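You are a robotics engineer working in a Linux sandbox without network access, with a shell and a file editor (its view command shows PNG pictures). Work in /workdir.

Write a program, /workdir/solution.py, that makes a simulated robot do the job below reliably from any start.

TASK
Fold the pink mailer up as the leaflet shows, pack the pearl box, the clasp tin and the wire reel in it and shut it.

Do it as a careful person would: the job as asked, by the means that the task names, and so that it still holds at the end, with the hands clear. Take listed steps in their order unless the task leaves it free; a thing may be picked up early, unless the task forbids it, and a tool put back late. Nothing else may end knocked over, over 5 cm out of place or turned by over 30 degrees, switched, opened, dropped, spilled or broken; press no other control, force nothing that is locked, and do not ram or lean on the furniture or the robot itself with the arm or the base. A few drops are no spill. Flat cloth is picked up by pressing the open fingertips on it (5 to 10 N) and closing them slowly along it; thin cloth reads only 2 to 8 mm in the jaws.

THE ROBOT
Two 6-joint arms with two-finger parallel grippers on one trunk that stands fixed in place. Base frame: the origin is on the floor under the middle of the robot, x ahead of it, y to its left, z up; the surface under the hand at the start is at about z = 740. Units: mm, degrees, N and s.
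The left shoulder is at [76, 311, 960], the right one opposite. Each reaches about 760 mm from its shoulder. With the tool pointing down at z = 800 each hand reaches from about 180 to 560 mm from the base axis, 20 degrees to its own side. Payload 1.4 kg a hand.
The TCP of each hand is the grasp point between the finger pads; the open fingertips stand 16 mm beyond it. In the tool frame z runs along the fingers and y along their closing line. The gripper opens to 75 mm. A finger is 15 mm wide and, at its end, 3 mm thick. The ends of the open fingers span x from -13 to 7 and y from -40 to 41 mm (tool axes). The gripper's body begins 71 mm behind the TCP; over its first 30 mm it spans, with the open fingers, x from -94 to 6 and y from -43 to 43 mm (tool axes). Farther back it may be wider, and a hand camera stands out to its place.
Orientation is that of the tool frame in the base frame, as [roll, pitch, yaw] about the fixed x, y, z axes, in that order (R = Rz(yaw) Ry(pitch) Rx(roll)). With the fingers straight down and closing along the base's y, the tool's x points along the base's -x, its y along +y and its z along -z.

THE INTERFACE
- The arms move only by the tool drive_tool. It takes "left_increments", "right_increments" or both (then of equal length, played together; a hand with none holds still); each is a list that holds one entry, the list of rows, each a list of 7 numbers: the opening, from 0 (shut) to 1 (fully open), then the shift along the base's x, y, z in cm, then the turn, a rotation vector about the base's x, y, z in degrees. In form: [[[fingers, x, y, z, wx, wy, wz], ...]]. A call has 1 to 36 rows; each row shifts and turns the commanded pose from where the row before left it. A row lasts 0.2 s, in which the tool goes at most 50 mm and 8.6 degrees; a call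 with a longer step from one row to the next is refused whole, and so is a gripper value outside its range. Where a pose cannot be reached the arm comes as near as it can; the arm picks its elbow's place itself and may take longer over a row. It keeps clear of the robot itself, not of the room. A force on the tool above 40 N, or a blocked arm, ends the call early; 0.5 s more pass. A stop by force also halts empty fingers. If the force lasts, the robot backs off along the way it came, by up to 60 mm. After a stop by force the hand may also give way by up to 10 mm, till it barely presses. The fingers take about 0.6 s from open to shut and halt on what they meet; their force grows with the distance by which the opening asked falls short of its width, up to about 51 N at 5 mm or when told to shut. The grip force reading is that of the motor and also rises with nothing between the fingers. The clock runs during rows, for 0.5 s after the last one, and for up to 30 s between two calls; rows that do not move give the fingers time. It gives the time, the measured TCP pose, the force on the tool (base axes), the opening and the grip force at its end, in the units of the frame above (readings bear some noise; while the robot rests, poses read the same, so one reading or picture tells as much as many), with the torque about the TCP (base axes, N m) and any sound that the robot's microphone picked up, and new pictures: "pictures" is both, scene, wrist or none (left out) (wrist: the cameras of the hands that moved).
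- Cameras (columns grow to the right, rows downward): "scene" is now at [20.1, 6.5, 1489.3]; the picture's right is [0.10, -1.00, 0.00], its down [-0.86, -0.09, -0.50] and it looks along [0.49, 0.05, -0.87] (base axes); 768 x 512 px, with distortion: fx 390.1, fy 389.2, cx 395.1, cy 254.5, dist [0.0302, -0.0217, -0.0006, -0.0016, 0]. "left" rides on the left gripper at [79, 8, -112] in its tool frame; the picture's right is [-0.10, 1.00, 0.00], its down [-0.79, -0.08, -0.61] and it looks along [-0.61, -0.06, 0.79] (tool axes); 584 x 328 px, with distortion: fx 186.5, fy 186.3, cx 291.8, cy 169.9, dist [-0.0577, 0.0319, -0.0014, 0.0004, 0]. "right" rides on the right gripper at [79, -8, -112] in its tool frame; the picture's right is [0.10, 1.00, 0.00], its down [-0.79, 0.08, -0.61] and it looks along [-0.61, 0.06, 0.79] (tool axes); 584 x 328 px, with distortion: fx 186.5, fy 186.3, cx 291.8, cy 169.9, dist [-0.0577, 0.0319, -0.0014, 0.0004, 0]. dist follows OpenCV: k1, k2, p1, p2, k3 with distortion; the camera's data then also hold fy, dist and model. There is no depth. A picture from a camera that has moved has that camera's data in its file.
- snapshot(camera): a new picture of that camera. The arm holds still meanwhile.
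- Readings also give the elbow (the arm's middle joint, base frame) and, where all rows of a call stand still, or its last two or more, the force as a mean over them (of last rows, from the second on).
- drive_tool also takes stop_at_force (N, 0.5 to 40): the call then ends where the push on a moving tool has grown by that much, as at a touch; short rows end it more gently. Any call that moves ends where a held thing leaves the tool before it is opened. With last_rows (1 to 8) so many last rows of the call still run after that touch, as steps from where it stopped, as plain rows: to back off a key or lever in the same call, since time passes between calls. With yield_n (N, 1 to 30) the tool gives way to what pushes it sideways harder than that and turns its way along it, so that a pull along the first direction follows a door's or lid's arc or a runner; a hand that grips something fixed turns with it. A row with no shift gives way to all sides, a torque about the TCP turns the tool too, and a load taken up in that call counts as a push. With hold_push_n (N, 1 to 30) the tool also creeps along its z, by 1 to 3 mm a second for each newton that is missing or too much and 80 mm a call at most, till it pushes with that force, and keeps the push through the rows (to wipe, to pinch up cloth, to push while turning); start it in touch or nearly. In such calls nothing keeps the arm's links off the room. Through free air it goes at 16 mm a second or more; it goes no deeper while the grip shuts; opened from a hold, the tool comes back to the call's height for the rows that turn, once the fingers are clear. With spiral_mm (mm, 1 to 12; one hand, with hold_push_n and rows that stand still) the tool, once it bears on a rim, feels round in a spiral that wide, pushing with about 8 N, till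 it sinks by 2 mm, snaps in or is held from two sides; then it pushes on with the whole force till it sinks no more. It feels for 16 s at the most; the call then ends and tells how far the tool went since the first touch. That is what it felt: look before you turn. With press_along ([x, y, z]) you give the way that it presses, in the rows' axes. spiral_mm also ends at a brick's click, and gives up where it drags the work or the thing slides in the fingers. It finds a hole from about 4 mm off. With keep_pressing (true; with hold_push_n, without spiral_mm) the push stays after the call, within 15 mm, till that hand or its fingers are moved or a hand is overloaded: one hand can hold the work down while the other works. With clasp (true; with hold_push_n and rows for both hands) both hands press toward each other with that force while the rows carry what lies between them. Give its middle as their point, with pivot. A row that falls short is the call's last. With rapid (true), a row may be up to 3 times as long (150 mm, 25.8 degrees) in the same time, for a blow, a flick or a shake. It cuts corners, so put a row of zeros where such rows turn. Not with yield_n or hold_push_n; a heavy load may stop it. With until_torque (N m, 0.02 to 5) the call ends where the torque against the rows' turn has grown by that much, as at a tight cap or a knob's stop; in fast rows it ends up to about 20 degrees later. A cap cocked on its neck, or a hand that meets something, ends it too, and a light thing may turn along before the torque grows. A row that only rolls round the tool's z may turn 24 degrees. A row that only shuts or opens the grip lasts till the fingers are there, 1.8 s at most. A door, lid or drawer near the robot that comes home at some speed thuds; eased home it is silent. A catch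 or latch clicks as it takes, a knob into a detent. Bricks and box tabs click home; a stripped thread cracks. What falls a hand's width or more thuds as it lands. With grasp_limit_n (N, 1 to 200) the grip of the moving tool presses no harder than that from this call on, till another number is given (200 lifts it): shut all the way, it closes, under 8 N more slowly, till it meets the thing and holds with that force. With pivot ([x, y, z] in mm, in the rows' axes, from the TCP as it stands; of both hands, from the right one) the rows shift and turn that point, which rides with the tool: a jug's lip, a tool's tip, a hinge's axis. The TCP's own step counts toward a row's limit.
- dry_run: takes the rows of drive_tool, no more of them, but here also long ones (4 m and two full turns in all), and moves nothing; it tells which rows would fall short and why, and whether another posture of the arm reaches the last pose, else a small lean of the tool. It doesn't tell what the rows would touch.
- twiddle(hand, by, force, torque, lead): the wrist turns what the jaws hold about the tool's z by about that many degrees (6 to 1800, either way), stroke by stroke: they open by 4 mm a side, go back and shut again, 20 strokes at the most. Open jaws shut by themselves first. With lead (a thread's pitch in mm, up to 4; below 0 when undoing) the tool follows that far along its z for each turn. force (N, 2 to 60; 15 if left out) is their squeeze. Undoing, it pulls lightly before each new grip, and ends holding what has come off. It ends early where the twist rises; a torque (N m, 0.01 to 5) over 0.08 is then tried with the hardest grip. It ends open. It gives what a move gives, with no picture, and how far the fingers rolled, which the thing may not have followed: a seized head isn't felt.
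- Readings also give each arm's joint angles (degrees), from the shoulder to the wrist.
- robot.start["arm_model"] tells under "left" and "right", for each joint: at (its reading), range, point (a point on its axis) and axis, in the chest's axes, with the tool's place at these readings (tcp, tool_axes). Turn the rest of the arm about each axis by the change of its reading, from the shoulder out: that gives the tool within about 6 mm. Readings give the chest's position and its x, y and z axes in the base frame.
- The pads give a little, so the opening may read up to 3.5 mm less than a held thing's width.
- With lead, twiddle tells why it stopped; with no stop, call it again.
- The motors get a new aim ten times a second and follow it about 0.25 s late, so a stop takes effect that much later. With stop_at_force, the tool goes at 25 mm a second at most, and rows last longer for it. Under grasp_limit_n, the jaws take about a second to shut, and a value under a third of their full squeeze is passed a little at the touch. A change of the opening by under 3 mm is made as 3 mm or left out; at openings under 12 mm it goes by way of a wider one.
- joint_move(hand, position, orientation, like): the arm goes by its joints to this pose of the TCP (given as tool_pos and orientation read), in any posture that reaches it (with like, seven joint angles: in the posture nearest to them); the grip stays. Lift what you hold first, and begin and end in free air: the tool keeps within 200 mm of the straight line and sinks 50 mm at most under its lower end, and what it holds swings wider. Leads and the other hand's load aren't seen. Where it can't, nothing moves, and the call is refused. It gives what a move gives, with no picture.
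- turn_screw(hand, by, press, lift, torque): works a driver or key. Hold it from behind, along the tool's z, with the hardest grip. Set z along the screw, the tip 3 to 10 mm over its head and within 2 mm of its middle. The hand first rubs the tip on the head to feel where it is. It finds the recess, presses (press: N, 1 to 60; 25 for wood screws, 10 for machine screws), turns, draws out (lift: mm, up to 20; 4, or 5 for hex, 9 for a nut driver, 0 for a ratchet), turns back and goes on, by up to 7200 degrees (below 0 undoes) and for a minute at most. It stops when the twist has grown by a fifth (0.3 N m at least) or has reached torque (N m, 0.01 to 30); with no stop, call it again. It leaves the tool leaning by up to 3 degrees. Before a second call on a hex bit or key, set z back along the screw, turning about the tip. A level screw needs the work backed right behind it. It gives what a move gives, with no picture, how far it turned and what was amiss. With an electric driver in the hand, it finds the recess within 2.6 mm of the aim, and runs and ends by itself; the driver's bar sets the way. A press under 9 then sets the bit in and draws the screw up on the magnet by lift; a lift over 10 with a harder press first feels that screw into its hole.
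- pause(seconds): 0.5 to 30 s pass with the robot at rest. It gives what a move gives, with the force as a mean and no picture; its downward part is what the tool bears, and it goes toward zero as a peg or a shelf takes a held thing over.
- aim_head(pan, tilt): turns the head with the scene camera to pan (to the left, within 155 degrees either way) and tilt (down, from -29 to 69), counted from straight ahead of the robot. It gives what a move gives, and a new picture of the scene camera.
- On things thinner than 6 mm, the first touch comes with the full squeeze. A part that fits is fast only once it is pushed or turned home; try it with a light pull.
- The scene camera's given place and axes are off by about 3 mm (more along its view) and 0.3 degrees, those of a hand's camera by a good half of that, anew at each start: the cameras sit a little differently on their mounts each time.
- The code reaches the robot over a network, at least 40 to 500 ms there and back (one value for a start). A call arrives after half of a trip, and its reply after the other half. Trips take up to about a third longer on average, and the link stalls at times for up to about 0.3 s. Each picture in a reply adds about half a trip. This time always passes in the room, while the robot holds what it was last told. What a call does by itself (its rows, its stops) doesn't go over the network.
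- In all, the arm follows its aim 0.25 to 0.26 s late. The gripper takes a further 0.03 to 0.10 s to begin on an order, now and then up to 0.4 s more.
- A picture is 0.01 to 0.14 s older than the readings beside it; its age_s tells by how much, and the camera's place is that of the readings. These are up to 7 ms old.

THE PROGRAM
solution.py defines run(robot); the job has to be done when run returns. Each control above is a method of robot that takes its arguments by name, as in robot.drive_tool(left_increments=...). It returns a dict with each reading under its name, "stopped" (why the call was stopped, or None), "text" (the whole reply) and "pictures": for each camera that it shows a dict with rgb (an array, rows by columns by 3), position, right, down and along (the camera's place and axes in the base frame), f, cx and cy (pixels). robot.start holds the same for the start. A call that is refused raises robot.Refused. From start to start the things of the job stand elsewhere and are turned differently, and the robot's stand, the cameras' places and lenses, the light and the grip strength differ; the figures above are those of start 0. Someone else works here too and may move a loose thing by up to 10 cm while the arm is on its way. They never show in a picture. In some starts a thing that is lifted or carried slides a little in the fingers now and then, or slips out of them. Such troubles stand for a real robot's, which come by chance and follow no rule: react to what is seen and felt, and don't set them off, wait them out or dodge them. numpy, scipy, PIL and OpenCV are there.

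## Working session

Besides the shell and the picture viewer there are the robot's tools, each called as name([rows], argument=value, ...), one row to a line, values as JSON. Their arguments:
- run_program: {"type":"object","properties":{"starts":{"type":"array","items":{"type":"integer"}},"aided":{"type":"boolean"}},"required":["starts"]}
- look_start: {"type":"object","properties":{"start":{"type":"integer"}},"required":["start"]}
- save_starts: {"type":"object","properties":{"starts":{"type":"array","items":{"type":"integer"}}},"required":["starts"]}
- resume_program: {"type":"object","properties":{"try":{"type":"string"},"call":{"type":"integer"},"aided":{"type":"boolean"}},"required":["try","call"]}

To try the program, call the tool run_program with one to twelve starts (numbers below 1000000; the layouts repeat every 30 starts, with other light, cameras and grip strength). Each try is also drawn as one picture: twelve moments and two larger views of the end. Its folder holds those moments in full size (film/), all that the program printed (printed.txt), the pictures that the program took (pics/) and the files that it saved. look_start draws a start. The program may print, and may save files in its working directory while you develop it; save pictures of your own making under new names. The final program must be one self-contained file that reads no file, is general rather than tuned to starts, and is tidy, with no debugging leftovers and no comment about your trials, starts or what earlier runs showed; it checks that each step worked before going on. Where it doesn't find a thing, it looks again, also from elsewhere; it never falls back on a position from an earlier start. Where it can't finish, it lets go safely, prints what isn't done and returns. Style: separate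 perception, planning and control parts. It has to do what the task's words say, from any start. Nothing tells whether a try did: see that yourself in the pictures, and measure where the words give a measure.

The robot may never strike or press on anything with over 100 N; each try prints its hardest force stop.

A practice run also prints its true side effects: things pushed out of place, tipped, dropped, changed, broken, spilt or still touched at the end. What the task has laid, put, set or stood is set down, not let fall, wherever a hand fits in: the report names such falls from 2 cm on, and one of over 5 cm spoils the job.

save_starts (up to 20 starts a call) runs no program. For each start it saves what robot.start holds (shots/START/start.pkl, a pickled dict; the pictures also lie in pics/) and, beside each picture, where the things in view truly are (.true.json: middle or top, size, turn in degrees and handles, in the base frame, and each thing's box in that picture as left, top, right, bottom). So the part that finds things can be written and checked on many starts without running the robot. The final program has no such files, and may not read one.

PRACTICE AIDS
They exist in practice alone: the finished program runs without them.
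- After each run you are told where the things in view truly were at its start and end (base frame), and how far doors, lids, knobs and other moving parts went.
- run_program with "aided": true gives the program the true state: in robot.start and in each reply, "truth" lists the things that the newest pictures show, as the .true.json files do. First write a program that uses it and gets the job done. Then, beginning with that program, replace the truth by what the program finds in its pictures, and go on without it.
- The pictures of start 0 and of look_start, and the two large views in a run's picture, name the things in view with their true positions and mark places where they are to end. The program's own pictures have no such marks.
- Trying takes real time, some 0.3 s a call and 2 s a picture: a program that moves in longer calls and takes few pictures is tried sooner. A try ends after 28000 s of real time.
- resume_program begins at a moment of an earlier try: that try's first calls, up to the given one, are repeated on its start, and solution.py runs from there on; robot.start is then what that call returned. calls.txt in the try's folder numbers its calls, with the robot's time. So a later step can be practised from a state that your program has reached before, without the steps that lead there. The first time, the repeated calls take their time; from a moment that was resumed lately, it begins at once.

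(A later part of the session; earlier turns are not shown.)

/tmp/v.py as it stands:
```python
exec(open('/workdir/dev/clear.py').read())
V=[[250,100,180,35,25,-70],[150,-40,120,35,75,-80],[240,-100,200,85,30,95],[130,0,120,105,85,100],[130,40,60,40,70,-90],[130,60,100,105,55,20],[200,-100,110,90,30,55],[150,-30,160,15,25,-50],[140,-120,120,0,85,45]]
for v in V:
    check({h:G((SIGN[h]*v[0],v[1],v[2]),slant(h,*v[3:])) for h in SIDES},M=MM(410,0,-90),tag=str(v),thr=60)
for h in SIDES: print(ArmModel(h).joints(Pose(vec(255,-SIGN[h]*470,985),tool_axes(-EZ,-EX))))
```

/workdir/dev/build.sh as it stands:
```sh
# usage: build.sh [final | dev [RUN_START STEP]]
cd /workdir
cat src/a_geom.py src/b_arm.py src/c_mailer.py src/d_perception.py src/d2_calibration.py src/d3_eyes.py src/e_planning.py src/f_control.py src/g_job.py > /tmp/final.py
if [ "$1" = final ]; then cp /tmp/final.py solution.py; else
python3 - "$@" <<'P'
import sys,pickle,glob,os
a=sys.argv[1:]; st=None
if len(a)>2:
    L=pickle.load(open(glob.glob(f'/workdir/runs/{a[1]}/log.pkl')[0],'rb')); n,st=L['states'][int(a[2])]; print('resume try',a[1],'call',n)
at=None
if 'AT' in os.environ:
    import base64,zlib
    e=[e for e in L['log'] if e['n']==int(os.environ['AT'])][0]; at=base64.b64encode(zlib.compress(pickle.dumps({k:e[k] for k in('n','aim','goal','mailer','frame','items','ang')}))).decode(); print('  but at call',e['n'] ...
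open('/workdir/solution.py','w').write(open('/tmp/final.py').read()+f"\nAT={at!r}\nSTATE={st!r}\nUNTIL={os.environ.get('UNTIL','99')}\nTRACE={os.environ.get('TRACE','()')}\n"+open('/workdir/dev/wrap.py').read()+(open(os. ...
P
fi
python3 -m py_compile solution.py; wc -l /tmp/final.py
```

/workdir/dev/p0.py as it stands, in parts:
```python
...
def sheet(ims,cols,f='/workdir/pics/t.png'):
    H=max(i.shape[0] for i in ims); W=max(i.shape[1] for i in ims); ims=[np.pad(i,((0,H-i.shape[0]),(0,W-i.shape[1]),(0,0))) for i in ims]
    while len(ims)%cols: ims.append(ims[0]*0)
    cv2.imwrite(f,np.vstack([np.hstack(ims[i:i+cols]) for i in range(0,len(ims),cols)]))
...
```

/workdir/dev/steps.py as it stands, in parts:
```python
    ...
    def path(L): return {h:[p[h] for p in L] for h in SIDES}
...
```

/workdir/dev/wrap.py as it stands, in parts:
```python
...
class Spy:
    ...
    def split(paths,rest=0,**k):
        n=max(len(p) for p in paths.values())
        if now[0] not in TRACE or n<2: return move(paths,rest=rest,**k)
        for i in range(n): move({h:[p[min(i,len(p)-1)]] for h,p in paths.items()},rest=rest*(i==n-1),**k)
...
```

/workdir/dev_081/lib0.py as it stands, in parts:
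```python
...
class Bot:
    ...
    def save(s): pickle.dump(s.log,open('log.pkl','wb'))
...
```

View /tmp/a.png

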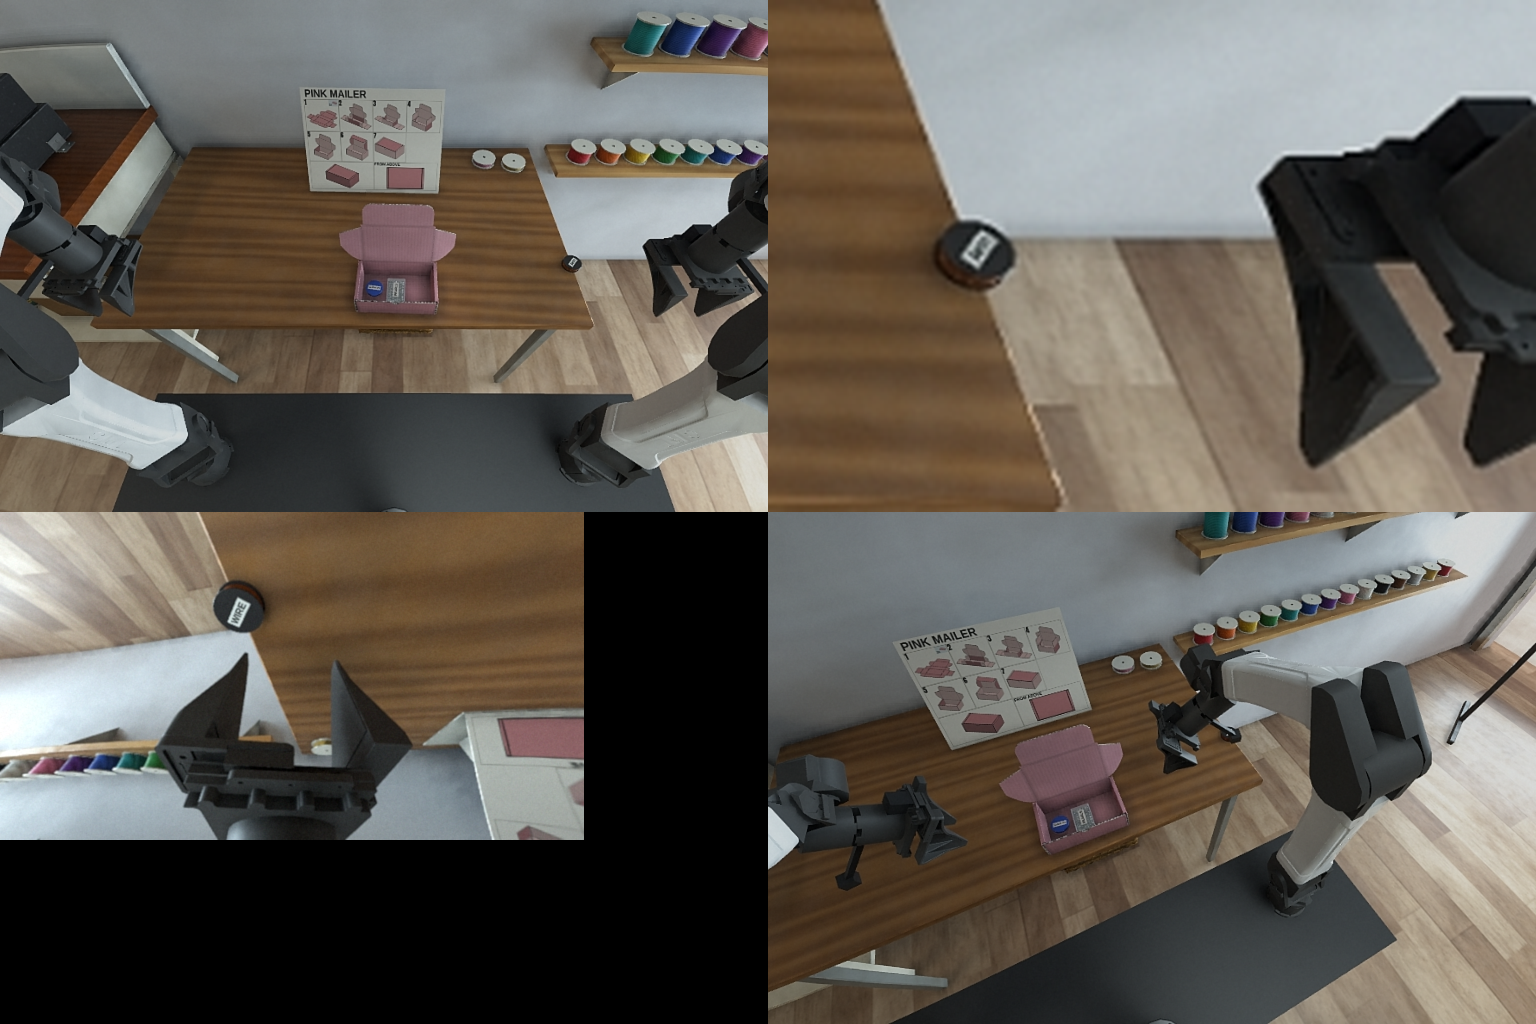

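```bash
cd /workdir; sed -n 1,215p src/e_planning.py; ls shots | tr '\n' ' '; cat dev/fake.py | head -80
```

```text
# ======================================================================================
# Planning: goals for the fingertips, in the mailer's frame unless said otherwise
# ======================================================================================

@dataclass
class Goal:
    """Where the fingertips are to be, how far apart, and the force that they are to exert.

    The force acts at `contact`, a point in the frame of the fingertips.
    """
    pose: Pose
    gap: float = 0.0
    force: np.ndarray = field(default_factory=lambda: np.zeros(3))
    contact: np.ndarray = field(default_factory=lambda: np.zeros(3))

    def towards(self, other, share):
        return Goal(self.pose.towards(other.pose, share), other.gap,
                    self.force + share * (other.force - self.force),
                    self.contact + share * (other.contact - self.contact))

    def distance(self, other):
        """How far off another goal is, with a degree or a newton counting as 3 mm."""
        return max(np.linalg.norm(other.pose.p - self.pose.p),
                   3 * np.linalg.norm(turn_vector(other.pose.R @ self.pose.R.T)),
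                   3 * np.linalg.norm(other.force - self.force))

    def seen_from(self, frame):
        """This goal, given in a frame, in the coordinates that the frame is given in."""
        return replace(self, pose=frame @ self.pose, force=frame.R @ self.force)

    def shifted(self, x=0.0, y=0.0, z=0.0):
        return Goal(self.pose.shifted(vec(x, y, z)), self.gap)

    def backed(self, distance):
        return self.shifted(*-distance * self.pose.R[:, 2])

    def opened(self, gap):
        return Goal(self.pose, gap)

    def pushing(self, force):
        return replace(self, force=force)


def slant(side, azimuth, elevation, roll=0.0):
    """Tool orientation for work on the mailer.

    The fingers point towards the lid at azimuth 0 and inward from the hand's own side at 90,
    and elevation tips them down. At roll 0 the jaws close level, with the camera underneath.
    """
    ahead = vec(-SIGN[side] * sin(azimuth), cos(azimuth), 0)
    beside = vec(-SIGN[side] * cos(azimuth), -sin(azimuth), 0)
    below = -ahead * sin(elevation) - EZ * cos(elevation)
    return tool_axes(ahead * cos(elevation) - EZ * sin(elevation), below * cos(roll) + beside * sin(roll))


def reach(side, outward, y, z, *angles):
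    """A goal so far out on the hand's own side, with the tool slanted by the angles."""
    return Goal(Pose(vec(SIGN[side] * outward, y, z), slant(side, *angles)))


def bearing_down(axes, press, lean=0.1):
    """A downward force that leans a little along the fingers, so that they do not slide back."""
    return press * (lean * unit(axes[:, 2] * vec(1, 1, 0)) - EZ)


def panel_pose(name, angles):
    return Mailer(None).folded(angles).placements()[name]


def crease_moment(name, angle, rest=0.0, set_share=0.6):
    """Moment (N mm) to hold a crease that rested at `rest` and takes a set as it is bent farther."""
    width = np.ptp(PANELS[name].outline @ PANELS[name].axis)
    return 0.026 * width * max(0, angle - max(rest, set_share * (angle - 12)))


# ---- Places to wait and to look from ------------------------------------------------

TIPPING_PLACE, WORK_PLACE = on_table(425, -25, -110), on_table(440, 0, -90)
EAR_PLACE, CURLING_PLACE = on_table(434, 0, -90), on_table(428, 0, -90)
FIRST_VIEWS = [(250, 100, 180, 35, 25, -70), (150, -40, 120, 35, 75, -80),
               (240, -100, 200, 85, 30, 95), (130, 0, 120, 105, 85, 100)]
CLOSE_VIEWS = [(130, 40, 60, 40, 70, -90), (130, 60, 100, 105, 55, 20), (200, -100, 110, 90, 30, 55),
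               (150, -30, 160, 15, 25, -50), (140, -120, 120, 0, 85, 45)]


def clear_of_table(side):
    """In the robot's frame: high up and out of the scene camera's way."""
    return Goal(Pose(vec(255, -470 * SIGN[side], 985), tool_axes(-EZ, -EX)))


def gate(side):
    """In the robot's frame: beside the standing lid, with the hand camera on the box."""
    return reach(side, 200, -50, 190, 75, 45).seen_from(WORK_PLACE)


def viewpoint(side, view):
    """In the robot's frame: a pose from which the hand camera sees the flat blank."""
    return reach(side, *view).opened(FULL_GAP).seen_from(on_table(410, 0, -90))


# ---- Sliding the blank on the table -------------------------------------------------

OUTER_SPOTS = [(f"{side} {name}", vec(SIGN[side] * x, y, CARD)) for side in SIDES for name, x, y in
               (("front ear", 120, -88), ("back ear", 120, 88), ("lid wing", 110, 185),
                ("outer wall", 130, -20), ("outer wall", 130, 0), ("outer wall", 130, 20))]
OTHER_SPOTS = [(name, vec(sign * x, y, CARD)) for sign in (-1, 1) for name, x, y in
               (("front wall", 40, -88), ("base", 40, 0), ("back wall", 40, 88), ("lid", 35, 175), ("tuck", 45, 255))
               ] + [(side + " inner wall", vec(SIGN[side] * 198, 0, CARD)) for side in SIDES]


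def square_place(table):
    """Where the blank lies for lifting its front wall and side walls."""
    return on_table(max(395, table.edge + 80), 0, -90)


def lifting_place(table):
    """Where the right hand can take the lid by its wing."""
    return on_table(max(400, table.edge + 112), -85, -128)


def short_of_leaflet(mailer, frame, table):
    """The frame, drawn towards the robot as far as the mailer needs to stay clear of the leaflet."""
    return frame.shifted(-EX * max(0, mailer.placed(frame).corners()[:, 0].max() - table.leaflet + 16))


def slide_frames(mailer, target, table, share=1.0, count=6):
    """The mailer's frames along a share of its way to a target."""
    middle, start = vec(0, 50, 0), mailer.frame
    frames = [start]
    for s in np.linspace(0, share, count)[1:]:
        R = start.towards(target, s).R
        frame = Pose((1 - s) * start.apply(middle) + s * target.apply(middle) - R @ middle, R)
        frames.append(short_of_leaflet(mailer, frame, table))
    return frames


def heading_from(model, point):
    return np.degrees(np.arctan2(point[1] - model.foot[1], point[0] - model.foot[0]))


def pointing(heading, elevation):
    ahead = vec(cos(heading), sin(heading), 0)
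    return tool_axes(ahead * cos(elevation) - EZ * sin(elevation), -ahead)


def ease(model, pose):
    """How comfortably an arm takes a pose: clear of its joint limits and of the robot's trunk."""
    q = model.joints(pose)
    nearest = min(pose.apply(vec(76, 0, -127))[0], model.chain(q)[0][4][0])
    return min(model.margin(pose), q[2] - 40, (nearest - 180) / 3)


def slide_tracks(model, spots, frames, table, elevations):
    """The tracks that one hand can follow with a spot of the blank, as (elevation, poses).

    A slanted finger digs in if it is pushed ahead, so it then points inward, across its way.
    """
    for spot in spots:
        points = np.array([frame.apply(spot) for frame in frames])
        if max(table.edge + 28, 280) < points[:, 0].min() and points[:, 0].max() < table.leaflet - 90:
            straight, (x, y, _) = heading_from(model, points.mean(0)), points[-1] - points[0]
            headings = sorted((straight, straight + 45 * model.sign),
                              key=lambda heading: max(0.5 * np.hypot(x, y), x * cos(heading) + y * sin(heading)))
            for elevation, heading in product(elevations, headings):
                poses = [Pose(p, pointing(heading if elevation < 70 else straight, elevation)) for p in points]
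                if min(ease(model, pose) for pose in poses) > 12:
                    yield elevation, poses
                    break


def plan_slide(models, mailer, target, table):
    """In the robot's frame: poses of two fingertips that drag the blank as far as they can, or None."""
    poses = mailer.placements()
    spots = [spot for name, spot in OUTER_SPOTS + OTHER_SPOTS * int(mailer.angles["back wall"] < 10)
             if poses[name].apply(spot)[2] < 3 * CARD]
    elevations = (88, 80, 72, 64) if mailer.angles["back wall"] < 65 else (56, 62, 50)
    for share in (1, 0.8, 0.65, 0.5, 0.4, 0.3, 0.2):
        frames = slide_frames(mailer, target, table, share)
        pairs = [(min(left_elevation, right_elevation) + 0.1 * min(np.linalg.norm(left[0].p - right[0].p), 300),
                  {LEFT: left, RIGHT: right})
                 for (left_elevation, left), (right_elevation, right)
                 in product(*(list(slide_tracks(models[side], spots, frames, table, elevations))
                              for side in SIDES))
                 if min(a.p[1] - b.p[1] for a, b in zip(left, right)) > 170]
        if pairs:
            return max(pairs, key=lambda pair: pair[0])[1]
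    return None


def dragging(poses, press=5.0, friction=0.7):
    """Goals that come down on the first pose and pull the card through the others."""
    ways = np.gradient([pose.p for pose in poses], axis=0)
    pulls = [press * (friction * way / max(np.linalg.norm(way), 1.5) - EZ) for way in ways]
    return [Goal(poses[0]).shifted(z=-1), Goal(poses[0], 0, -press * EZ)] + [
        Goal(pose, 0, pull) for pose, pull in zip(poses, pulls)]


# ---- Raising a flat flap ------------------------------------------------------------

class Pinch:
    """One fingertip bears on the card behind a crease, and the other swings the flap's edge up."""

    PRESS, PULL, SQUEEZE, BEHIND, SWING = 20.0, 5.0, 11, 7.0, (8, 16, 25, 34, 44)

    def __init__(self, side, name, spot, azimuth, elevation):
        self.side, self.name, self.panel = side, name, PANELS[name]
        self.span = self.panel.length + self.BEHIND
        self.gap = min(FULL_GAP, self.span + 8)
        middle = vec(*spot, 0) + self.panel.outward * (self.gap / 2 - self.BEHIND)
        self.upright = Goal(Pose(middle, slant(side, azimuth, elevation)), self.gap)
        self.inner = EY * np.sign(self.upright.pose.R[:, 1] @ -self.panel.outward)
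        self.force = bearing_down(self.upright.pose.R, self.PRESS, 0.15)

    def start(self, inward=0.0):
        """The open jaws on the table, tilted so that the outer fingertip is sure to touch it."""
0 1 10 11 12 13 14 15 16 17 18 19 2 20 21 22 23 24 25 26 27 28 29 3 4 5 6 7 8 9 import sys,pickle,json,glob,functools,collections
exec(open('/tmp/final.py').read())
np.set_printoptions(precision=0, suppress=True, linewidth=200)
src=open('/workdir/dev/clear.py').read(); exec(src[src.index('def MM'):src.index('import itertools')])
LAY={}
for s in range(30):
    t=json.load(open(glob.glob(f'/workdir/shots/{s}/pics/*scene*.true.json')[0])); t=t['things'] if isinstance(t,dict) else t
    LAY[s]={x['name']:x for x in t}
def where():
    f=sys._getframe()
    while f:
        if isinstance(f.f_locals.get('self'),Job) and f.f_code.co_name not in('work','look','<lambda>','play','aim'): return f.f_code.co_name
        f=f.f_back
class Robot:
    Refused=KeyError
    def __init__(s,n): s.start=pickle.load(open(f'/workdir/shots/{n}/start.pkl','rb')); s.t=0
    def pause(s,seconds): s.t+=seconds
    def aim_head(s,**k): pass
def fake(n,edge,leaflet,collide=False,first=0,last=99):
    R=Robot(n); job=Job(R); L=LAY[n]; e=job.eyes; m=L['pink mailer']; e.table=Table(edge,leaflet); e.mailer=Mailer(on_table(*m['centre'][:2],m['yaw'])); job.hands.frame=e.mailer.frame
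    for it in e.items: it.pose=on_table(*L[it.name]['centre'][:2],L[it.name]['yaw'])
    def look(expected=None,cameras=()): e.mailer=e.mailer.folded(expected or {})
    e.look=look; e.mailer_has_moved=lambda: False; e.spot=lambda c,i: []; job.holds=lambda s,i: True; job.calibrate=lambda v: None
    worst=collections.defaultdict(lambda:(99,)); hits=collections.defaultdict(lambda:(99,)); low=[]; counts=collections.Counter(); mode=['move']
    def play(aims,rest=0,**o):
        w=where(); R.t+=0.2*(max(len(a) for a in aims.values())+rest)+0.8; counts['calls']+=1
        if collide and mode[0]=='swing':
            for k in range(0,max(len(a) for a in aims.values()),1):
                G={h:Goal(e.mailer.frame.inverse()@job.motion[h].model.tip(aims[h][k][0] if h in aims else job.motion[h].model.joints(job.motion[h].goal.pose)),round(job.motion[h].goal.gap)) for h in SIDES}
                for d,nm in check(G,e.mailer.angles,e.mailer.frame,quiet=True)[:3]:
                    if 'joint' not in nm and (nm[0]+'.'!=nm[:2] or {'l':LEFT,'r':RIGHT}[nm[0]] in aims): hits[w,nm]=min(hits[w,nm],(round(d),k,len(list(aims.values())[0])))
        for h,a in aims.items():
            H=job.motion[h]; H.aim=a[-1][0]; H.q=H.model.joints(H.goal.pose); H.gap=H.goal.gap
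            if w=='pinch_up' and H.gap==0: H.gap=66
    job.motion._play=play; job.motion.settle=lambda *a,**k: None
    sw=job.motion._swing
    def swing(g,**o): mode[0]='swing'; sw(g,**o); mode[0]='move'
    job.motion.travel=swing
    Hand.tip=property(lambda H: H.goal.pose if hasattr(H,"goal") else H.model.tip(H.q))
    for h in SIDES:
        def aim(goal,H=job.motion[h],h=h):
            q=H.model.joints(goal.pose); w=where(); mg=min(H.model.margin(goal.pose),q[2]-35); k=(w,h[0]); worst[k]=min(worst[k],(round(mg),tuple(int(v) for v in q)))
            if w not in('pick','set_down'):
                for B in H.model.bodies(q,goal.gap,0)[:5]: low.extend([(*p[:2],w) for p in B[B[:,2]<762]])
            return Hand.aim_for(H,goal)
        job.motion[h].aim_for=aim
    drag=job.drag
    def fdrag(tr):
        drag(tr); a,b=[np.array([tr[h][k].p for h in SIDES]) for k in (0,-1)]; ang=lambda p: np.degrees(np.arctan2(*(p[1]-p[0])[1::-1]))
        e.mailer=e.mailer.placed(e.mailer.frame.turned(EZ*(ang(b)-ang(a)),a[0]).shifted(b[0]-a[0])); counts['drags']+=1
    job.drag=fdrag
    sd=job.set_down; parks=[]
    def fsd(s,i,spot): sd(s,i,spot); parks.append((i.name[:5],*map(int,spot[:2])))
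    job.set_down=fsd
    err=''
    for i,(name,step) in enumerate(job.steps()):
        if i==0: job.hands.rest(clear_of_table); continue
        if i>last: break
        try: step()
        except (Failure,Setback) as x: err=f'FAIL {i} {x}'; break
    return dict(err=err,worst=worst,hits=hits,low=low,counts=counts,t=R.t,parks=parks)
if __name__=='__main__':
    for edge,leaf in ((190,674),(340,815)):
        r=fake(8 if edge==190 else 16,edge,leaf,True); print(edge,r['err'],r['counts'],r['t'],r['parks'])
        print(' joints',[(k,v) for k,v in r['worst'].items() if v[0]<10])
        print(' hits',[(k,v) for k,v in r['hits'].items() if v[0]<12])
        P=np.array([p[:2] for p in r['low']]); print(' low',P.min(0),P.max(0),{p[2] for p in r['low'] if abs(p[1])>300})
```

```bash
cd /workdir; python3 - <<'E'
from PIL import Image,ImageDraw
R='/workdir/runs/151_start78/pics/'
ns=['015','061','105','286','346','680','711','714']
im=Image.new('RGB',(1536,600))
import os
k=0
for n in ['015','044','061','105','346','645','711','714']:
    a=Image.open(R+n+'_scene.png').crop((384,100,768,400)); ImageDraw.Draw(a).text((5,5),n,fill='yellow'); im.paste(a,(k%4*384,k//4*300)); k+=1
im.save('/tmp/a.png')
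E
```

```text
(no output)
```

View /tmp/a.png

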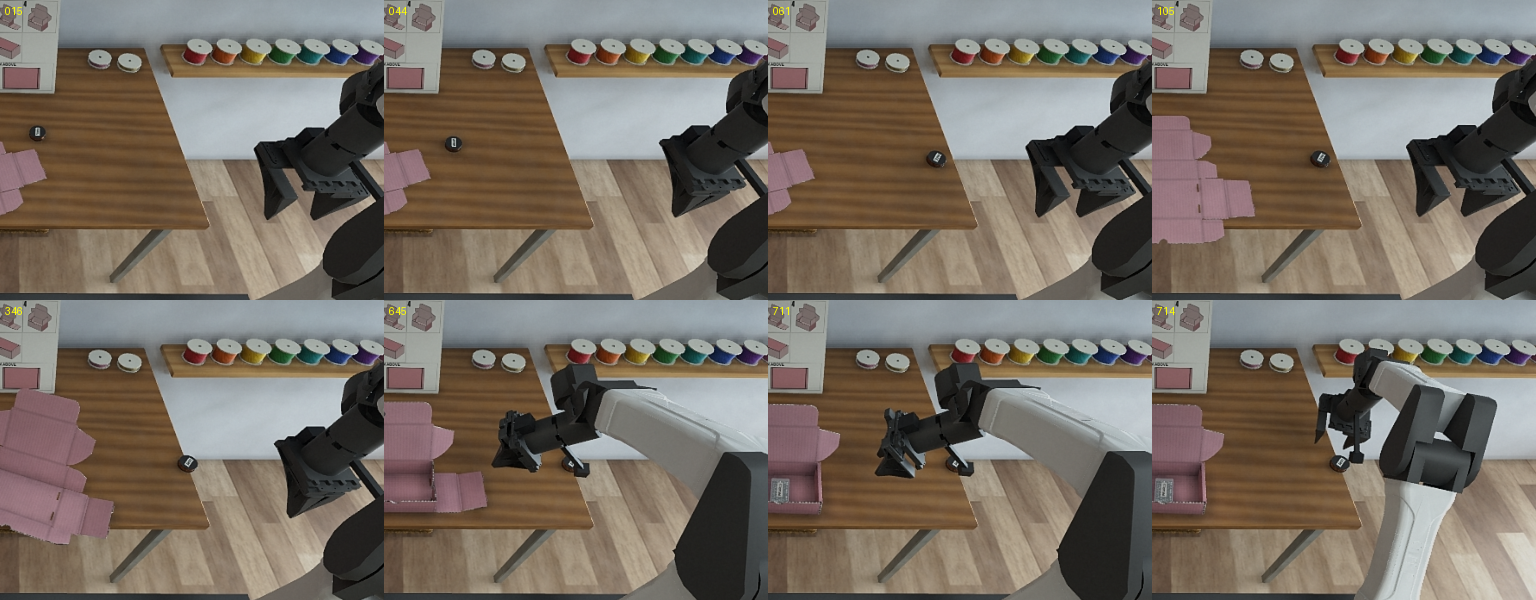

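```bash
cd /workdir; python3 - <<'E'
from PIL import Image,ImageDraw
R='/workdir/runs/151_start78/pics/'
im=Image.new('RGB',(1536,900))
k=0
for n in ['200','210','217','231','235','257','262','285','290','299','326','338']:
    a=Image.open(R+n+'_scene.png').crop((300,100,684,400)); ImageDraw.Draw(a).text((5,5),n,fill='yellow'); im.paste(a,(k%4*384,k//4*300)); k+=1
im.save('/tmp/a.png')
E
sed -n 215,300p src/e_planning.py; sed -n '/def working_area/,$p' src/e_planning.py
```

```text
        """The open jaws on the table, tilted so that the outer fingertip is sure to touch it."""
        pose = self.upright.pose.shifted(-inward * self.panel.outward)
        return Goal(pose.turned(-4 * self.panel.axis, pose.p), self.gap)

    def landed(self, start):
        return replace(start, force=self.force - 0.6 * self.PULL * self.panel.outward,
                       contact=0.33 * self.inner * self.gap)

    def swung(self, landed, angle, width, load=1.0, share=1.0):
        """The jaws turned about the inner fingertip, from the pose in which they have landed."""
        R, finger = turn(self.panel.axis * angle) @ landed.R, self.inner * width / 2
        pose = Pose(landed.apply(self.inner * self.gap / 2) - R @ finger, R)
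        return Goal(pose, self.panel.length - 14, load * (self.force - self.PULL * self.panel.outward), share * finger)

    def release(self, landed, width, gap):
        eased = self.swung(landed, 0.7 * self.SWING[-1], width, 0.25)
        free = eased.opened(gap)
        return [eased, free, free.shifted(z=3), free.backed(30).shifted(z=8),
                self.upright.opened(gap).shifted(z=75)]


FRONT_PINCH = Pinch(RIGHT, "front wall", (40, -56.5), 90, 65)
WING_PINCH = Pinch(RIGHT, "right lid wing", (87, 190), 0, 50)
HEM_PINCHES = [Pinch(side, side + " inner wall", (168.1 * SIGN[side], 0), 0, 68) for side in SIDES]


# ---- Holding the base down ----------------------------------------------------------

@dataclass
class Hold:
    """A hand's hold on the mailer, and the way by which it comes and goes."""
    side: str
    goal: Goal
    way: list


def floor_hold(side, outward, y, angles, way):
    """Shut fingertips that press on the base; the way is given as offsets from them."""
    spot = reach(side, outward, y, CARD, *angles)
    return Hold(side, spot.pushing(bearing_down(spot.pose.R, 15)),
                [spot.shifted(SIGN[side] * out, back, up) for out, back, up in way + [(0, 0, 6)]])


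LIFT_HOLD = floor_hold(LEFT, -15, -12, (5, 53, -85), [(0, -15, 77)])
BACK_HOLD = floor_hold(LEFT, 0, -14, (12, 35, 90), [(0, 0, 77)])
FRONT_HOLD = floor_hold(LEFT, 78, 25, (77, 51, -25), [(40, -25, 110), (5, -5, 50)])
SIDE_HOLDS = {side: floor_hold(side, 58, -9, (14, 62, 12), [(10, -30, 110), (0, -5, 50)]) for side in SIDES}


def bracing(hold, push):
    """The holding hand's goal while the other one pushes: it takes up what friction does not."""
    level, down = push.force * vec(1, 1, 0), max(0, -push.force[2])
    size = max(np.linalg.norm(level), 1e-6)
    return hold.goal.pushing(hold.goal.force * max(0.65, 1 - down / 30)
                             - 0.8 * level * max(0, size - 0.35 * down) / size)


# ---- Back and front walls -----------------------------------------------------------

def lifting(wall, wing=None, gap=0.0, rest=None):
    """The right jaws on the lid's wing, which they bend back flat as they raise the back wall.

    They push through the lid's crease, so that only the wall's crease is bent.
    """
    wing = np.interp(wall, (0, 50, 102), (33, 12, -15)) if wing is None else wing
    poses = Mailer(None).folded({"back wall": wall, "right lid wing": wing}).placements()
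    jaws = poses["right lid wing"] @ Pose(vec(121, 188, 0),
                                          tool_axes(-vec(cos(20), sin(20), 0), vec(sin(20), -cos(20), 0)))
    moment = 0 if rest is None else crease_moment("back wall", wall + 8, rest) + 25 * cos(wall)
    return Goal(jaws, gap, poses["lid"].R[:, 2] * moment / WALL,
                jaws.inverse().apply(poses["lid"].apply(vec(50, HALF_DEPTH + WALL, 0))))


def behind_back_wall(angle, rest):
    """The fingertip on the outer face of the back wall, turned so as to meet it end on at last."""
    def at(*values):
        return np.interp(angle, (40, 62, 90, 105, 120, 135, 150), values)

    axes = slant(RIGHT, at(82, 92, 110, 119, 126, 134, 141), at(21, 21, 23, 28, 36, 46, 55), 90)
    wall = panel_pose("back wall", {"back wall": angle})
    moment = (crease_moment("back wall", angle, rest, 0.55) + 25 * cos(angle) * (angle > rest)
              + 18 * max(0, angle - 140))
    return Goal(Pose(wall.apply(vec(70, HALF_DEPTH + 55, -4)), axes), 0, wall.R[:, 2] * moment / 55)


def back_wall_under(tip):
def working_area(mailer, table):
    """In the robot's frame: the part of the table that the mailer or a hand will sweep."""
    frames = slide_frames(mailer, square_place(table), table, count=16) + [lifting_place(table), WORK_PLACE]
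    points = [mailer.placed(frame).corners() for frame in frames]
    points.append(WORK_PLACE.apply(list(product((-365, 365), (-150, 110), [0]))))
    return cv2.convexHull(np.vstack(points)[:, :2].astype(np.float32))


def room_from(area, point):
    return -cv2.pointPolygonTest(area, (float(point[0]), float(point[1])), True)


def plan_parking(model, item, others, area, table):
    """In the robot's frame: the best spot outside the working area to set an item down, or None."""
    spots = []
    for spot in table_grid(np.arange(280, 620, 20.0), np.arange(-560, 561, 20.0)).reshape(-1, 3):
        room = min([room_from(area, spot) - 55] + [np.linalg.norm(spot - other.pose.p) - 95 for other in others])
        if room > 0 and table.holds(spot, 45):
            pose = around_item(spot, pointing(heading_from(model, spot), packing_elevation(item)), TABLE_Z)
            comfort = min(ease(model, pose), ease(model, pose.shifted(60 * EZ)))
            if comfort > 4:
                spots.append((np.linalg.norm(spot - item.pose.p) - 8 * min(comfort, 16) - min(room, 25), spot))
    return min(spots, key=lambda entry: entry[0])[1] if spots else None
```

View /tmp/a.png

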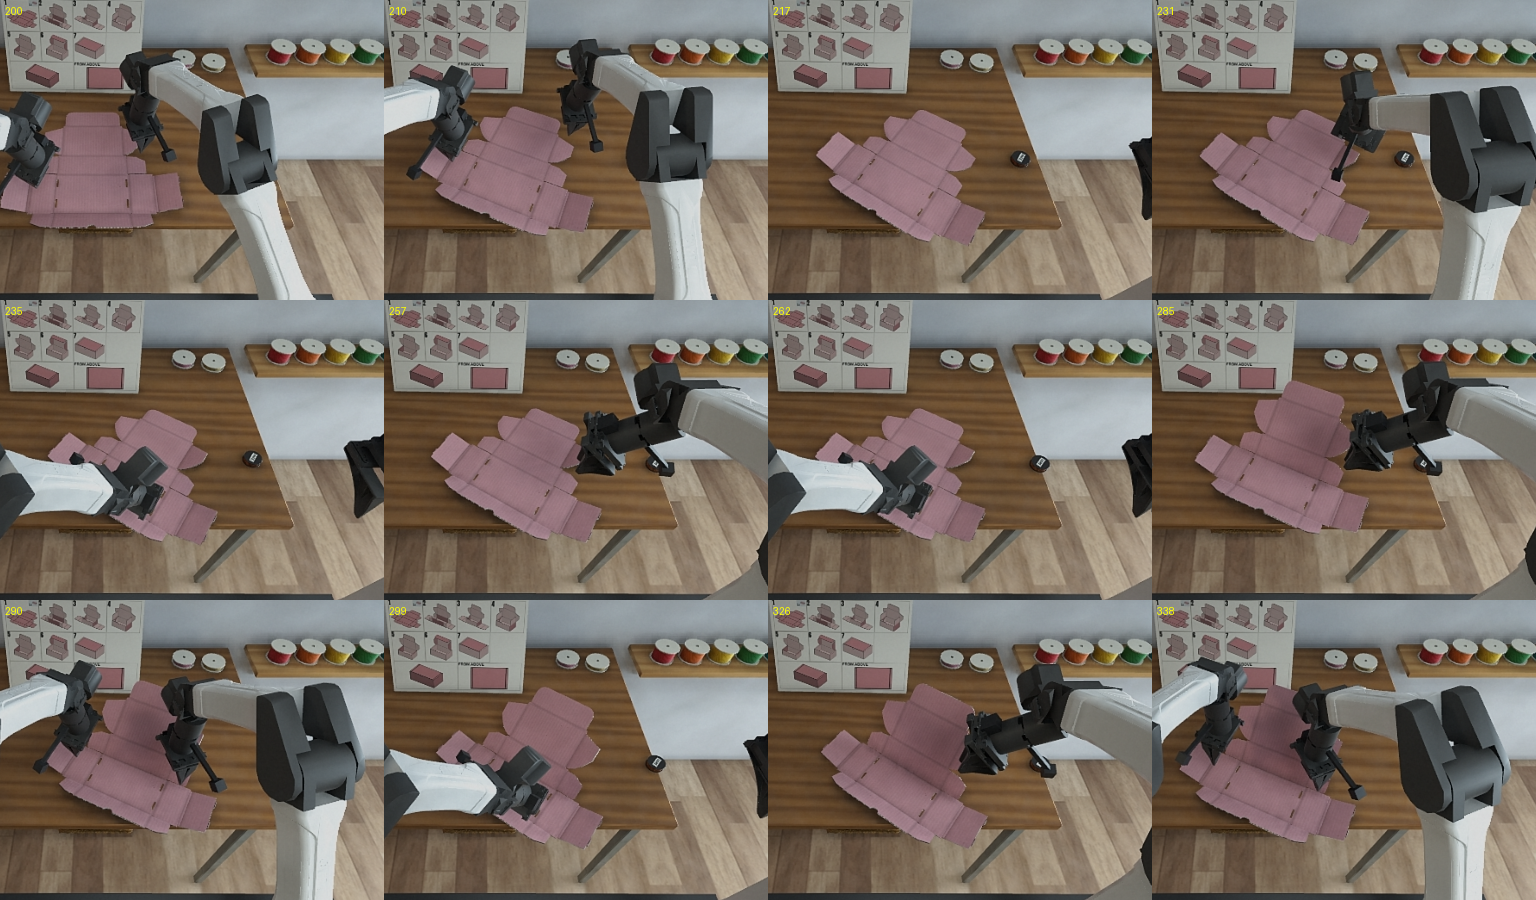

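```bash
cd /workdir; sed -n 336,356p src/g_job.py; cat > dev/sheet.py <<'E'
import sys,glob,os
from PIL import Image,ImageDraw
# sheet.py RUN from to [cam] [crop]
R=glob.glob(f'/workdir/runs/{sys.argv[1]}*/pics/')[0]; a,b=int(sys.argv[2]),int(sys.argv[3]); cam=sys.argv[4] if len(sys.argv)>4 else 'scene'
crop=tuple(map(int,sys.argv[5].split(','))) if len(sys.argv)>5 else ((240,100,624,400) if cam=='scene' else (0,0,584,328))
fs=[f for f in sorted(glob.glob(R+f'*_{cam}.png')) if a<=int(os.path.basename(f).split('_')[0])<=b][:16]
w,h=crop[2]-crop[0],crop[3]-crop[1]; sc=float(os.environ.get('SC',1)); w,h=int(w*sc),int(h*sc); n=max(1,1600//w)
im=Image.new('RGB',(n*w,-(-len(fs)//n)*h))
for k,f in enumerate(fs):
    p=Image.open(f).crop(crop).resize((w,h),Image.LANCZOS); ImageDraw.Draw(p).text((5,5),os.path.basename(f),fill='yellow'); im.paste(p,(k%n*w,k//n*h))
im.save('/tmp/a.png')
E
python3 dev/sheet.py 151_start85 160 260 scene 280,100,664,400; sed -n '160,245p' runs/151_start85/calls.txt | awk '{printf "%s:%s%s ", $1,$2,substr($4,1,1)}'; sed -n '220,250p' runs/151_start78/calls.txt | awk '{printf "%s:%s%s ", $1,$2,substr($4,1,1)}'
```

```text
    def lift_back_wall(self, top=102):
        """Raises the back wall by the lid's wing, far enough for a finger to get behind it."""
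        place = lifting_place(self.eyes.table)
        if self.angles["back wall"] < 8 and self.angles["right lid wing"] < 12:
            self.lift_flap(WING_PINCH, place, 14)
        self.slide(place, 30)
        self.hands.rest(clear_of_table)
        self.hold_down(LIFT_HOLD)
        rest, sprung = max(0, self.angles["back wall"]), 0.55 * top
        start = lifting(rest, max(self.angles["right lid wing"] + 8, 33 - rest), 26)
        self.hands.approach(RIGHT, [start.shifted(45, 0, 60), start.shifted(40, 0, 3)], 1.5)
        self.hands.move(RIGHT, [start], speed=50, keep_trim=True)
        self.motion.set_gap({RIGHT: 0}, limit=200)
        self.hands.push([lifting(angle, rest=rest) for angle in np.linspace(rest, top, 10)[1:]], speed=70)
        self.motion.settle(RIGHT, tolerance=2)
        self.motion.wait(5)
        free = lifting(sprung, 3, 24)
        self.hands.push([lifting(angle, rest=sprung) for angle in (90, 75)]
                        + [free.opened(0), free, free.backed(50)], speed=70)
        self.finish(RIGHT)
160:523.3s 161:528.7d 162:534.6d 163:534.8s 164:536.6d 165:537.7d 166:538.9d 167:540.0d 168:541.3d 169:542.6d 170:546.8d 171:548.2d 172:549.4d 173:550.5d 174:552.3d 175:554.0d 176:556.8d 177:559.3d 178:560.7d 179:562.5d 180:565.2d 181:567.2d 182:569.0d 183:573.3d 184:573.5s 185:574.5s 186:574.9s 187:579.4d 188:585.4d 189:585.6s 190:587.4d 191:588.5d 192:589.9d 193:594.4d 194:595.6d 195:596.9d 196:598.0d 197:599.2d 198:600.3d 199:602.0d 200:603.8d 201:606.4d 202:608.9d 203:610.5d 204:612.2d 205:615.0d 206:616.9d 207:618.7d 208:623.0d 209:623.3s 210:624.0s 211:624.4s 212:629.4d 213:635.3d 214:635.6s 215:637.3d 216:638.5d 217:639.8d 218:645.2d 219:646.6d 220:647.9d 221:649.0d 222:650.2d 223:652.0d 224:653.8d 225:656.5d 226:659.0d 227:660.6d 228:662.4d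 229:665.3d 230:667.2d 231:669.0d 232:673.5d 233:673.8s 234:674.5s 235:674.9s 236:677.6d 237:679.4d 238:681.7d 239:683.0d 240:684.8d 241:687.1d 220:645.5d 221:646.9d 222:648.5d 223:650.4d 224:654.8d 225:656.1d 226:656.4s 227:657.5s 228:658.0s 229:663.3d 230:669.1d 231:669.5s 232:671.4d 233:672.7d 234:674.1d 235:680.0d 236:681.4d 237:682.7d 238:683.9d 239:685.1d 240:687.0d 241:688.9d 242:691.8d 243:694.4d 244:697.3d 245:699.5d 246:701.3d 247:703.8d 248:705.2d 249:707.3d 250:709.1d 
```

View /tmp/a.png

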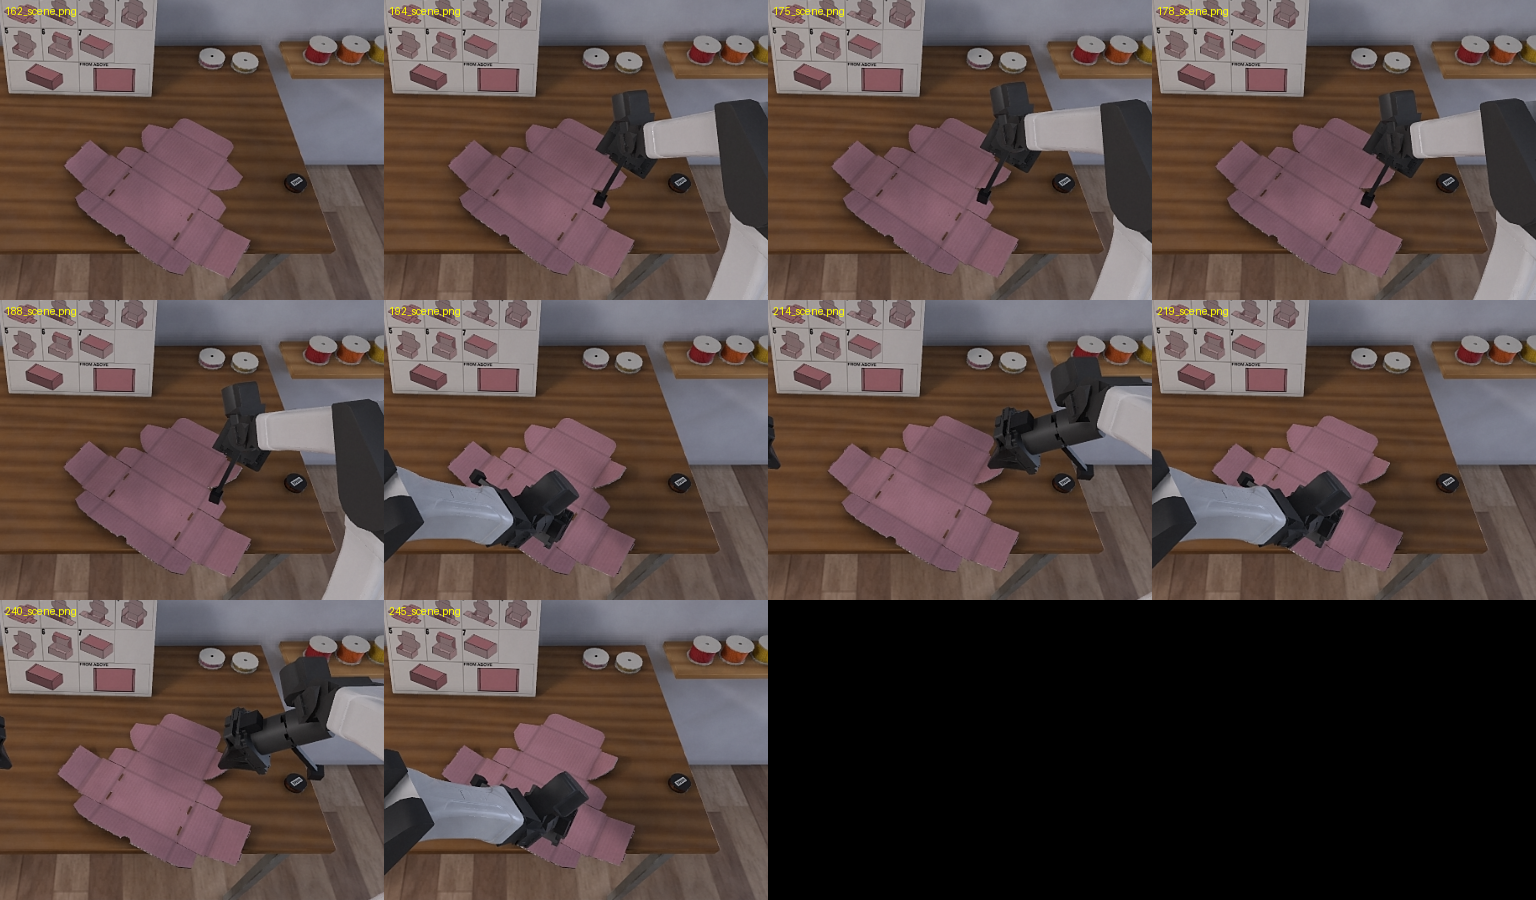

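```bash
cd /workdir; cat dev/wrap.py; cat dev/v.py; UNTIL=7 TRACE='(4,6)' sh dev/build.sh dev
```

```text
import pickle, base64, time, zlib, traceback, sys
np.set_printoptions(precision=0, suppress=True, linewidth=200)
def abbr(n): return ''.join(w[0] for w in n.split()).upper() if ' ' in n else n
def things(r):
    t=r.get('truth',[]); return t['things'] if isinstance(t,dict) else t
def freeze(o):
    if isinstance(o,(Pose,Goal,Mailer,Item,Table,Hold)): return ('@',type(o).__name__,freeze(vars(o)))
    if isinstance(o,dict): return {k:freeze(v) for k,v in o.items()}
    if isinstance(o,list): return [freeze(v) for v in o]
    return o
def thaw(o):
    if isinstance(o,tuple) and len(o)==3 and isinstance(o[0],str) and o[0]=='@': return globals()[o[1]](**thaw(o[2]))
    if isinstance(o,dict): return {k:thaw(v) for k,v in o.items()}
    if isinstance(o,list): return [thaw(v) for v in o]
    return o
class Spy:
    def __init__(s,robot): s.robot=robot; s.start=robot.start; s.Refused=robot.Refused; s.n=0; s.log=[]; s.ang={}; s.items={}; s.fresh=set(); s.M=None; s.raw=None; s.job=None; s.t=0; s.take(robot.start)
    def take(s,r):
        seen={}; s.t=r.get('time_s',s.t)
        for x in things(r):
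            if x['name']=='pink mailer': s.M=on_table(*x['centre'][:2],x['yaw']); s.raw=x
            elif 'now' in x: n=x['name'][12:]; n='tuck' if 'tuck' in n else n; s.ang[n]=x['now']; seen[n]=x
            elif 'pink' not in x['name']: s.items[x['name']]=x
        if not seen or s.M is None: return
        s.fresh=set(seen); ax=lambda n: s.M.R.T@vec(*seen[n]['axis'])
        def tilt(n,e):
            u=ax(n)*(-1 if 'right' in n else 1)*e; return np.degrees(np.arctan2(u[2],u[1]*e))
        def put(n,v):
            if n not in s.fresh and len(v): s.ang[n]=float(np.mean(v)); s.fresh.add(n)
        for end,e in END_SIGN.items(): put(end+' wall',[tilt(n,e) for n in seen if n.endswith(end+' ear')])
        if 'back wall' in s.fresh: put('lid',[wrap(tilt(n,1)-s.ang['back wall']) for n in seen if 'wing' in n])
    def where(s):
        f=sys._getframe(); o=[]
        while f:
            if isinstance(f.f_locals.get('self'),Job) and f.f_code.co_name not in('work','look','<lambda>'): o.append(f.f_code.co_name)
            f=f.f_back
        return o[0] if o else ''
    def __getattr__(s,k):
        def f(**kw):
            r=getattr(s.robot,k)(**kw); s.n+=1; s.take(r); j=s.job
            q={a:b for a,b in r.items() if a!='pictures'}; q['pictures']={c:{a:b for a,b in p.items() if a!='rgb'} for c,p in r.get('pictures',{}).items()}
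            s.log.append(dict(n=s.n,where=s.where(),call=k,r=q,ang=dict(s.ang),fresh=set(s.fresh),raw=s.raw,frame=freeze(j.hands.frame),mailer=freeze(j.eyes.mailer),items=freeze(j.eyes.items),
                goal={h:freeze(j.motion[h].goal) for h in SIDES},aim={h:j.motion[h].aim for h in SIDES},errors={h:j.motion[h].model.errors for h in SIDES},scene=j.eyes.calibration.scene_errors))
            odd=[x for x in r['text'].split('\n') if not x.startswith(('left_','right_','chest','head','time_s','left joints','right joints','stops so far'))]
            if odd and k not in('snapshot','aim_head'): print(' !',s.n,s.where(),' | '.join(odd)[:110])
            return r
        return f
def state_of(job,spy,step):
    e=job.eyes; d=dict(step=step,n=spy.n,ang=spy.ang,table=e.table,mailer=e.mailer,items=e.items,backdrop=e.backdrop,scene=e.calibration.scene_errors,packers=job.packers)
    for h in SIDES: a=job.motion[h]; d[h]=[a.model.errors,a.aim,a.trim,a.goal]
    return base64.b64encode(zlib.compress(pickle.dumps(freeze(d)))).decode()
def restore(job,spy,state):
    d=thaw(pickle.loads(zlib.decompress(base64.b64decode(state)))); e=job.eyes; spy.n=d['n']; spy.ang={**d['ang'],**spy.ang}
    e.table,e.mailer,e.items,e.backdrop,e.calibration.scene_errors,job.packers=[d[k] for k in('table','mailer','items','backdrop','scene','packers')]; job.hands.frame=e.mailer.frame
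    for h in SIDES: a=job.motion[h]; a.model.errors,a.aim,a.trim,a.goal=d[h]
    if AT:
        x=thaw(pickle.loads(zlib.decompress(base64.b64decode(AT)))); spy.n=x['n']; spy.ang={**x['ang'],**spy.ang}; e.mailer,e.items,job.hands.frame=x['mailer'],x['items'],x['frame']
        for h in SIDES: a=job.motion[h]; a.aim,a.goal=x['aim'][h],x['goal'][h]; a.trim=a.aim-a.aim_for(a.goal)
        job.steps=lambda: [('go',lambda: go(job))]*(d['step']+1)
    return d['step']
def run(robot):
    spy=Spy(robot); job=Job(spy); spy.job=job; first=restore(job,spy,STATE) if STATE else 0; states={}; V=open('verbose.txt','w'); looks=[]
    look=job.eyes.look; t0=time.process_time(); now=[first]
    def loud(expected=None,cameras=()):
        n0=spy.n; before=freeze(job.mailer); look(expected,cameras); m=job.mailer; f=m.frame
        looks.append(dict(n0=n0,n=spy.n,expected=expected,cameras=cameras,before=before,after=freeze(m),where=spy.where()))
        o=f'{spy.n} {spy.where()} {f.p[:2]} {yaw_of(f):.0f}'
        if spy.M: o+=f' d{f.p[:2]-spy.M.p[:2]} {wrap(yaw_of(f)-yaw_of(spy.M)):.0f} t{spy.raw["tilt"]}'
        print(o,*[f'{abbr(k)} {m.angles[k]:.0f}/{spy.ang.get(k,0):.0f}'+'?'*(k not in spy.fresh) for k in expected or ()],file=V)
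    job.eyes.look=loud
    init=Setback.__init__
    def noisy(self,*a): init(self,*a); print(' setback',spy.n,spy.where(),str(a[0])[:60]); print(' setback',spy.n,spy.where(),a,file=V)
    Setback.__init__=noisy
    play=job.motion._play
    def traced(*a,**k):
        play(*a,**k)
        if now[0] in TRACE: r=job.motion.reply; [spy.snapshot(camera=c) for c in ['scene']+[c for c in SIDES if c in TRACE]]; job.motion.reply=r
    job.motion._play=traced
    move=job.motion.move
    def split(paths,rest=0,**k):
        n=max(len(p) for p in paths.values())
        if now[0] not in TRACE or n<2: return move(paths,rest=rest,**k)
        for i in range(n): move({h:[p[min(i,len(p)-1)]] for h,p in paths.items()},rest=rest*(i==n-1),**k)
    job.motion.move=split
    work=job.work
    def counted(action,expected,done,trouble,*a,**k):
        def d():
            ok=done()
            if not ok or a and not a[0](): print(' redo',spy.n,trouble[4:],*[f'{abbr(k)} {job.angles[k]:.0f}/{spy.ang.get(k,0):.0f}' for k in expected])
            return ok
        if TRACE: k['tries']=1
        work(action,expected,d,trouble,*a,**k)
    job.work=counted
    try:
        for i,(name,step) in enumerate(job.steps()):
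            if i<first: continue
            now[0]=i; states[i]=(spy.n,state_of(job,spy,i)); print('--',i,name,spy.n,spy.t,file=V)
            if i>UNTIL: break
            step()
        print('DONE',end=' ')
    except (Failure,Setback,robot.Refused) as e: print('FAILED step',now[0],spy.n,repr(e)[:150])
    except Exception: print(traceback.format_exc()[-900:])
    finally:
        pickle.dump(dict(log=spy.log,states=states,looks=looks,table=freeze(job.eyes.table),backdrop=job.eyes.backdrop),open('log.pkl','wb')); V.close()
        print(f'calls {spy.n} t {spy.t:.0f} cpu {time.process_time()-t0:.0f}')
import sys,glob,pickle,json
src=open('/tmp/final.py').read(); exec(src); w=open('/workdir/dev/wrap.py').read(); exec(w[:w.index('class Spy')])
def load(run): return pickle.load(open(sorted(glob.glob(f'/workdir/runs/{run}/log.pkl') or glob.glob(f'/workdir/runs/{run}*/log.pkl'))[0],'rb'))
def hand_of(e,h):
    H=Hand(h,e['r']); H.model.errors=e['errors'][h]; H.aim=e['aim'][h]; return H
def show(run,a,b,sides='lr',keys=None):
    prev=None
    for e in load(run)['log']:
        if not a<=e['n']<=b: continue
        F=thaw(e['frame']); o=f"{e['n']} {e['where'][:9]}"
        if 'left_tool_pos' in e['r']:
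            for h in SIDES:
                if h[0] not in sides: continue
                H=hand_of(e,h); t=F.inverse()@H.tip; g=thaw(e['goal'][h]).seen_from(F.inverse())
                o+=f" {h[0]}{t.p} e{t.p-g.pose.p} F{F.R.T@H.force} g{H.gap:.0f}"
        if 'scene' in e['r']['pictures'] and e['raw']:
            o+=f" => {[int(v) for v in e['raw']['centre'][:2]]} {e['raw']['yaw']:.0f} t{e['raw']['tilt']} "+' '.join(f'{abbr(k)}{v:.0f}'+'?'*(k not in e['fresh']) for k,v in sorted(e['ang'].items()) if (abbr(k) in keys if keys else abs(v)>2))
        if e['call']=='snapshot' and 'scene' not in e['r']['pictures']: continue
        import re; o=re.sub(r'\s+',' ',o).replace('[ ','[').replace('.','').replace('-0','0')
        if e['call']=='snapshot' and prev: prev+=o[o.find(' =>'):] if '=>' in o else ''
        else:
            if prev: print(prev)
            prev=o
    print(prev)
if __name__=='__main__':
    a=sys.argv; show(a[1],int(a[2]),int(a[3]),a[4] if len(a)>4 else 'lr',a[5].split(',') if len(a)>5 else None)
2344 /tmp/final.py
```

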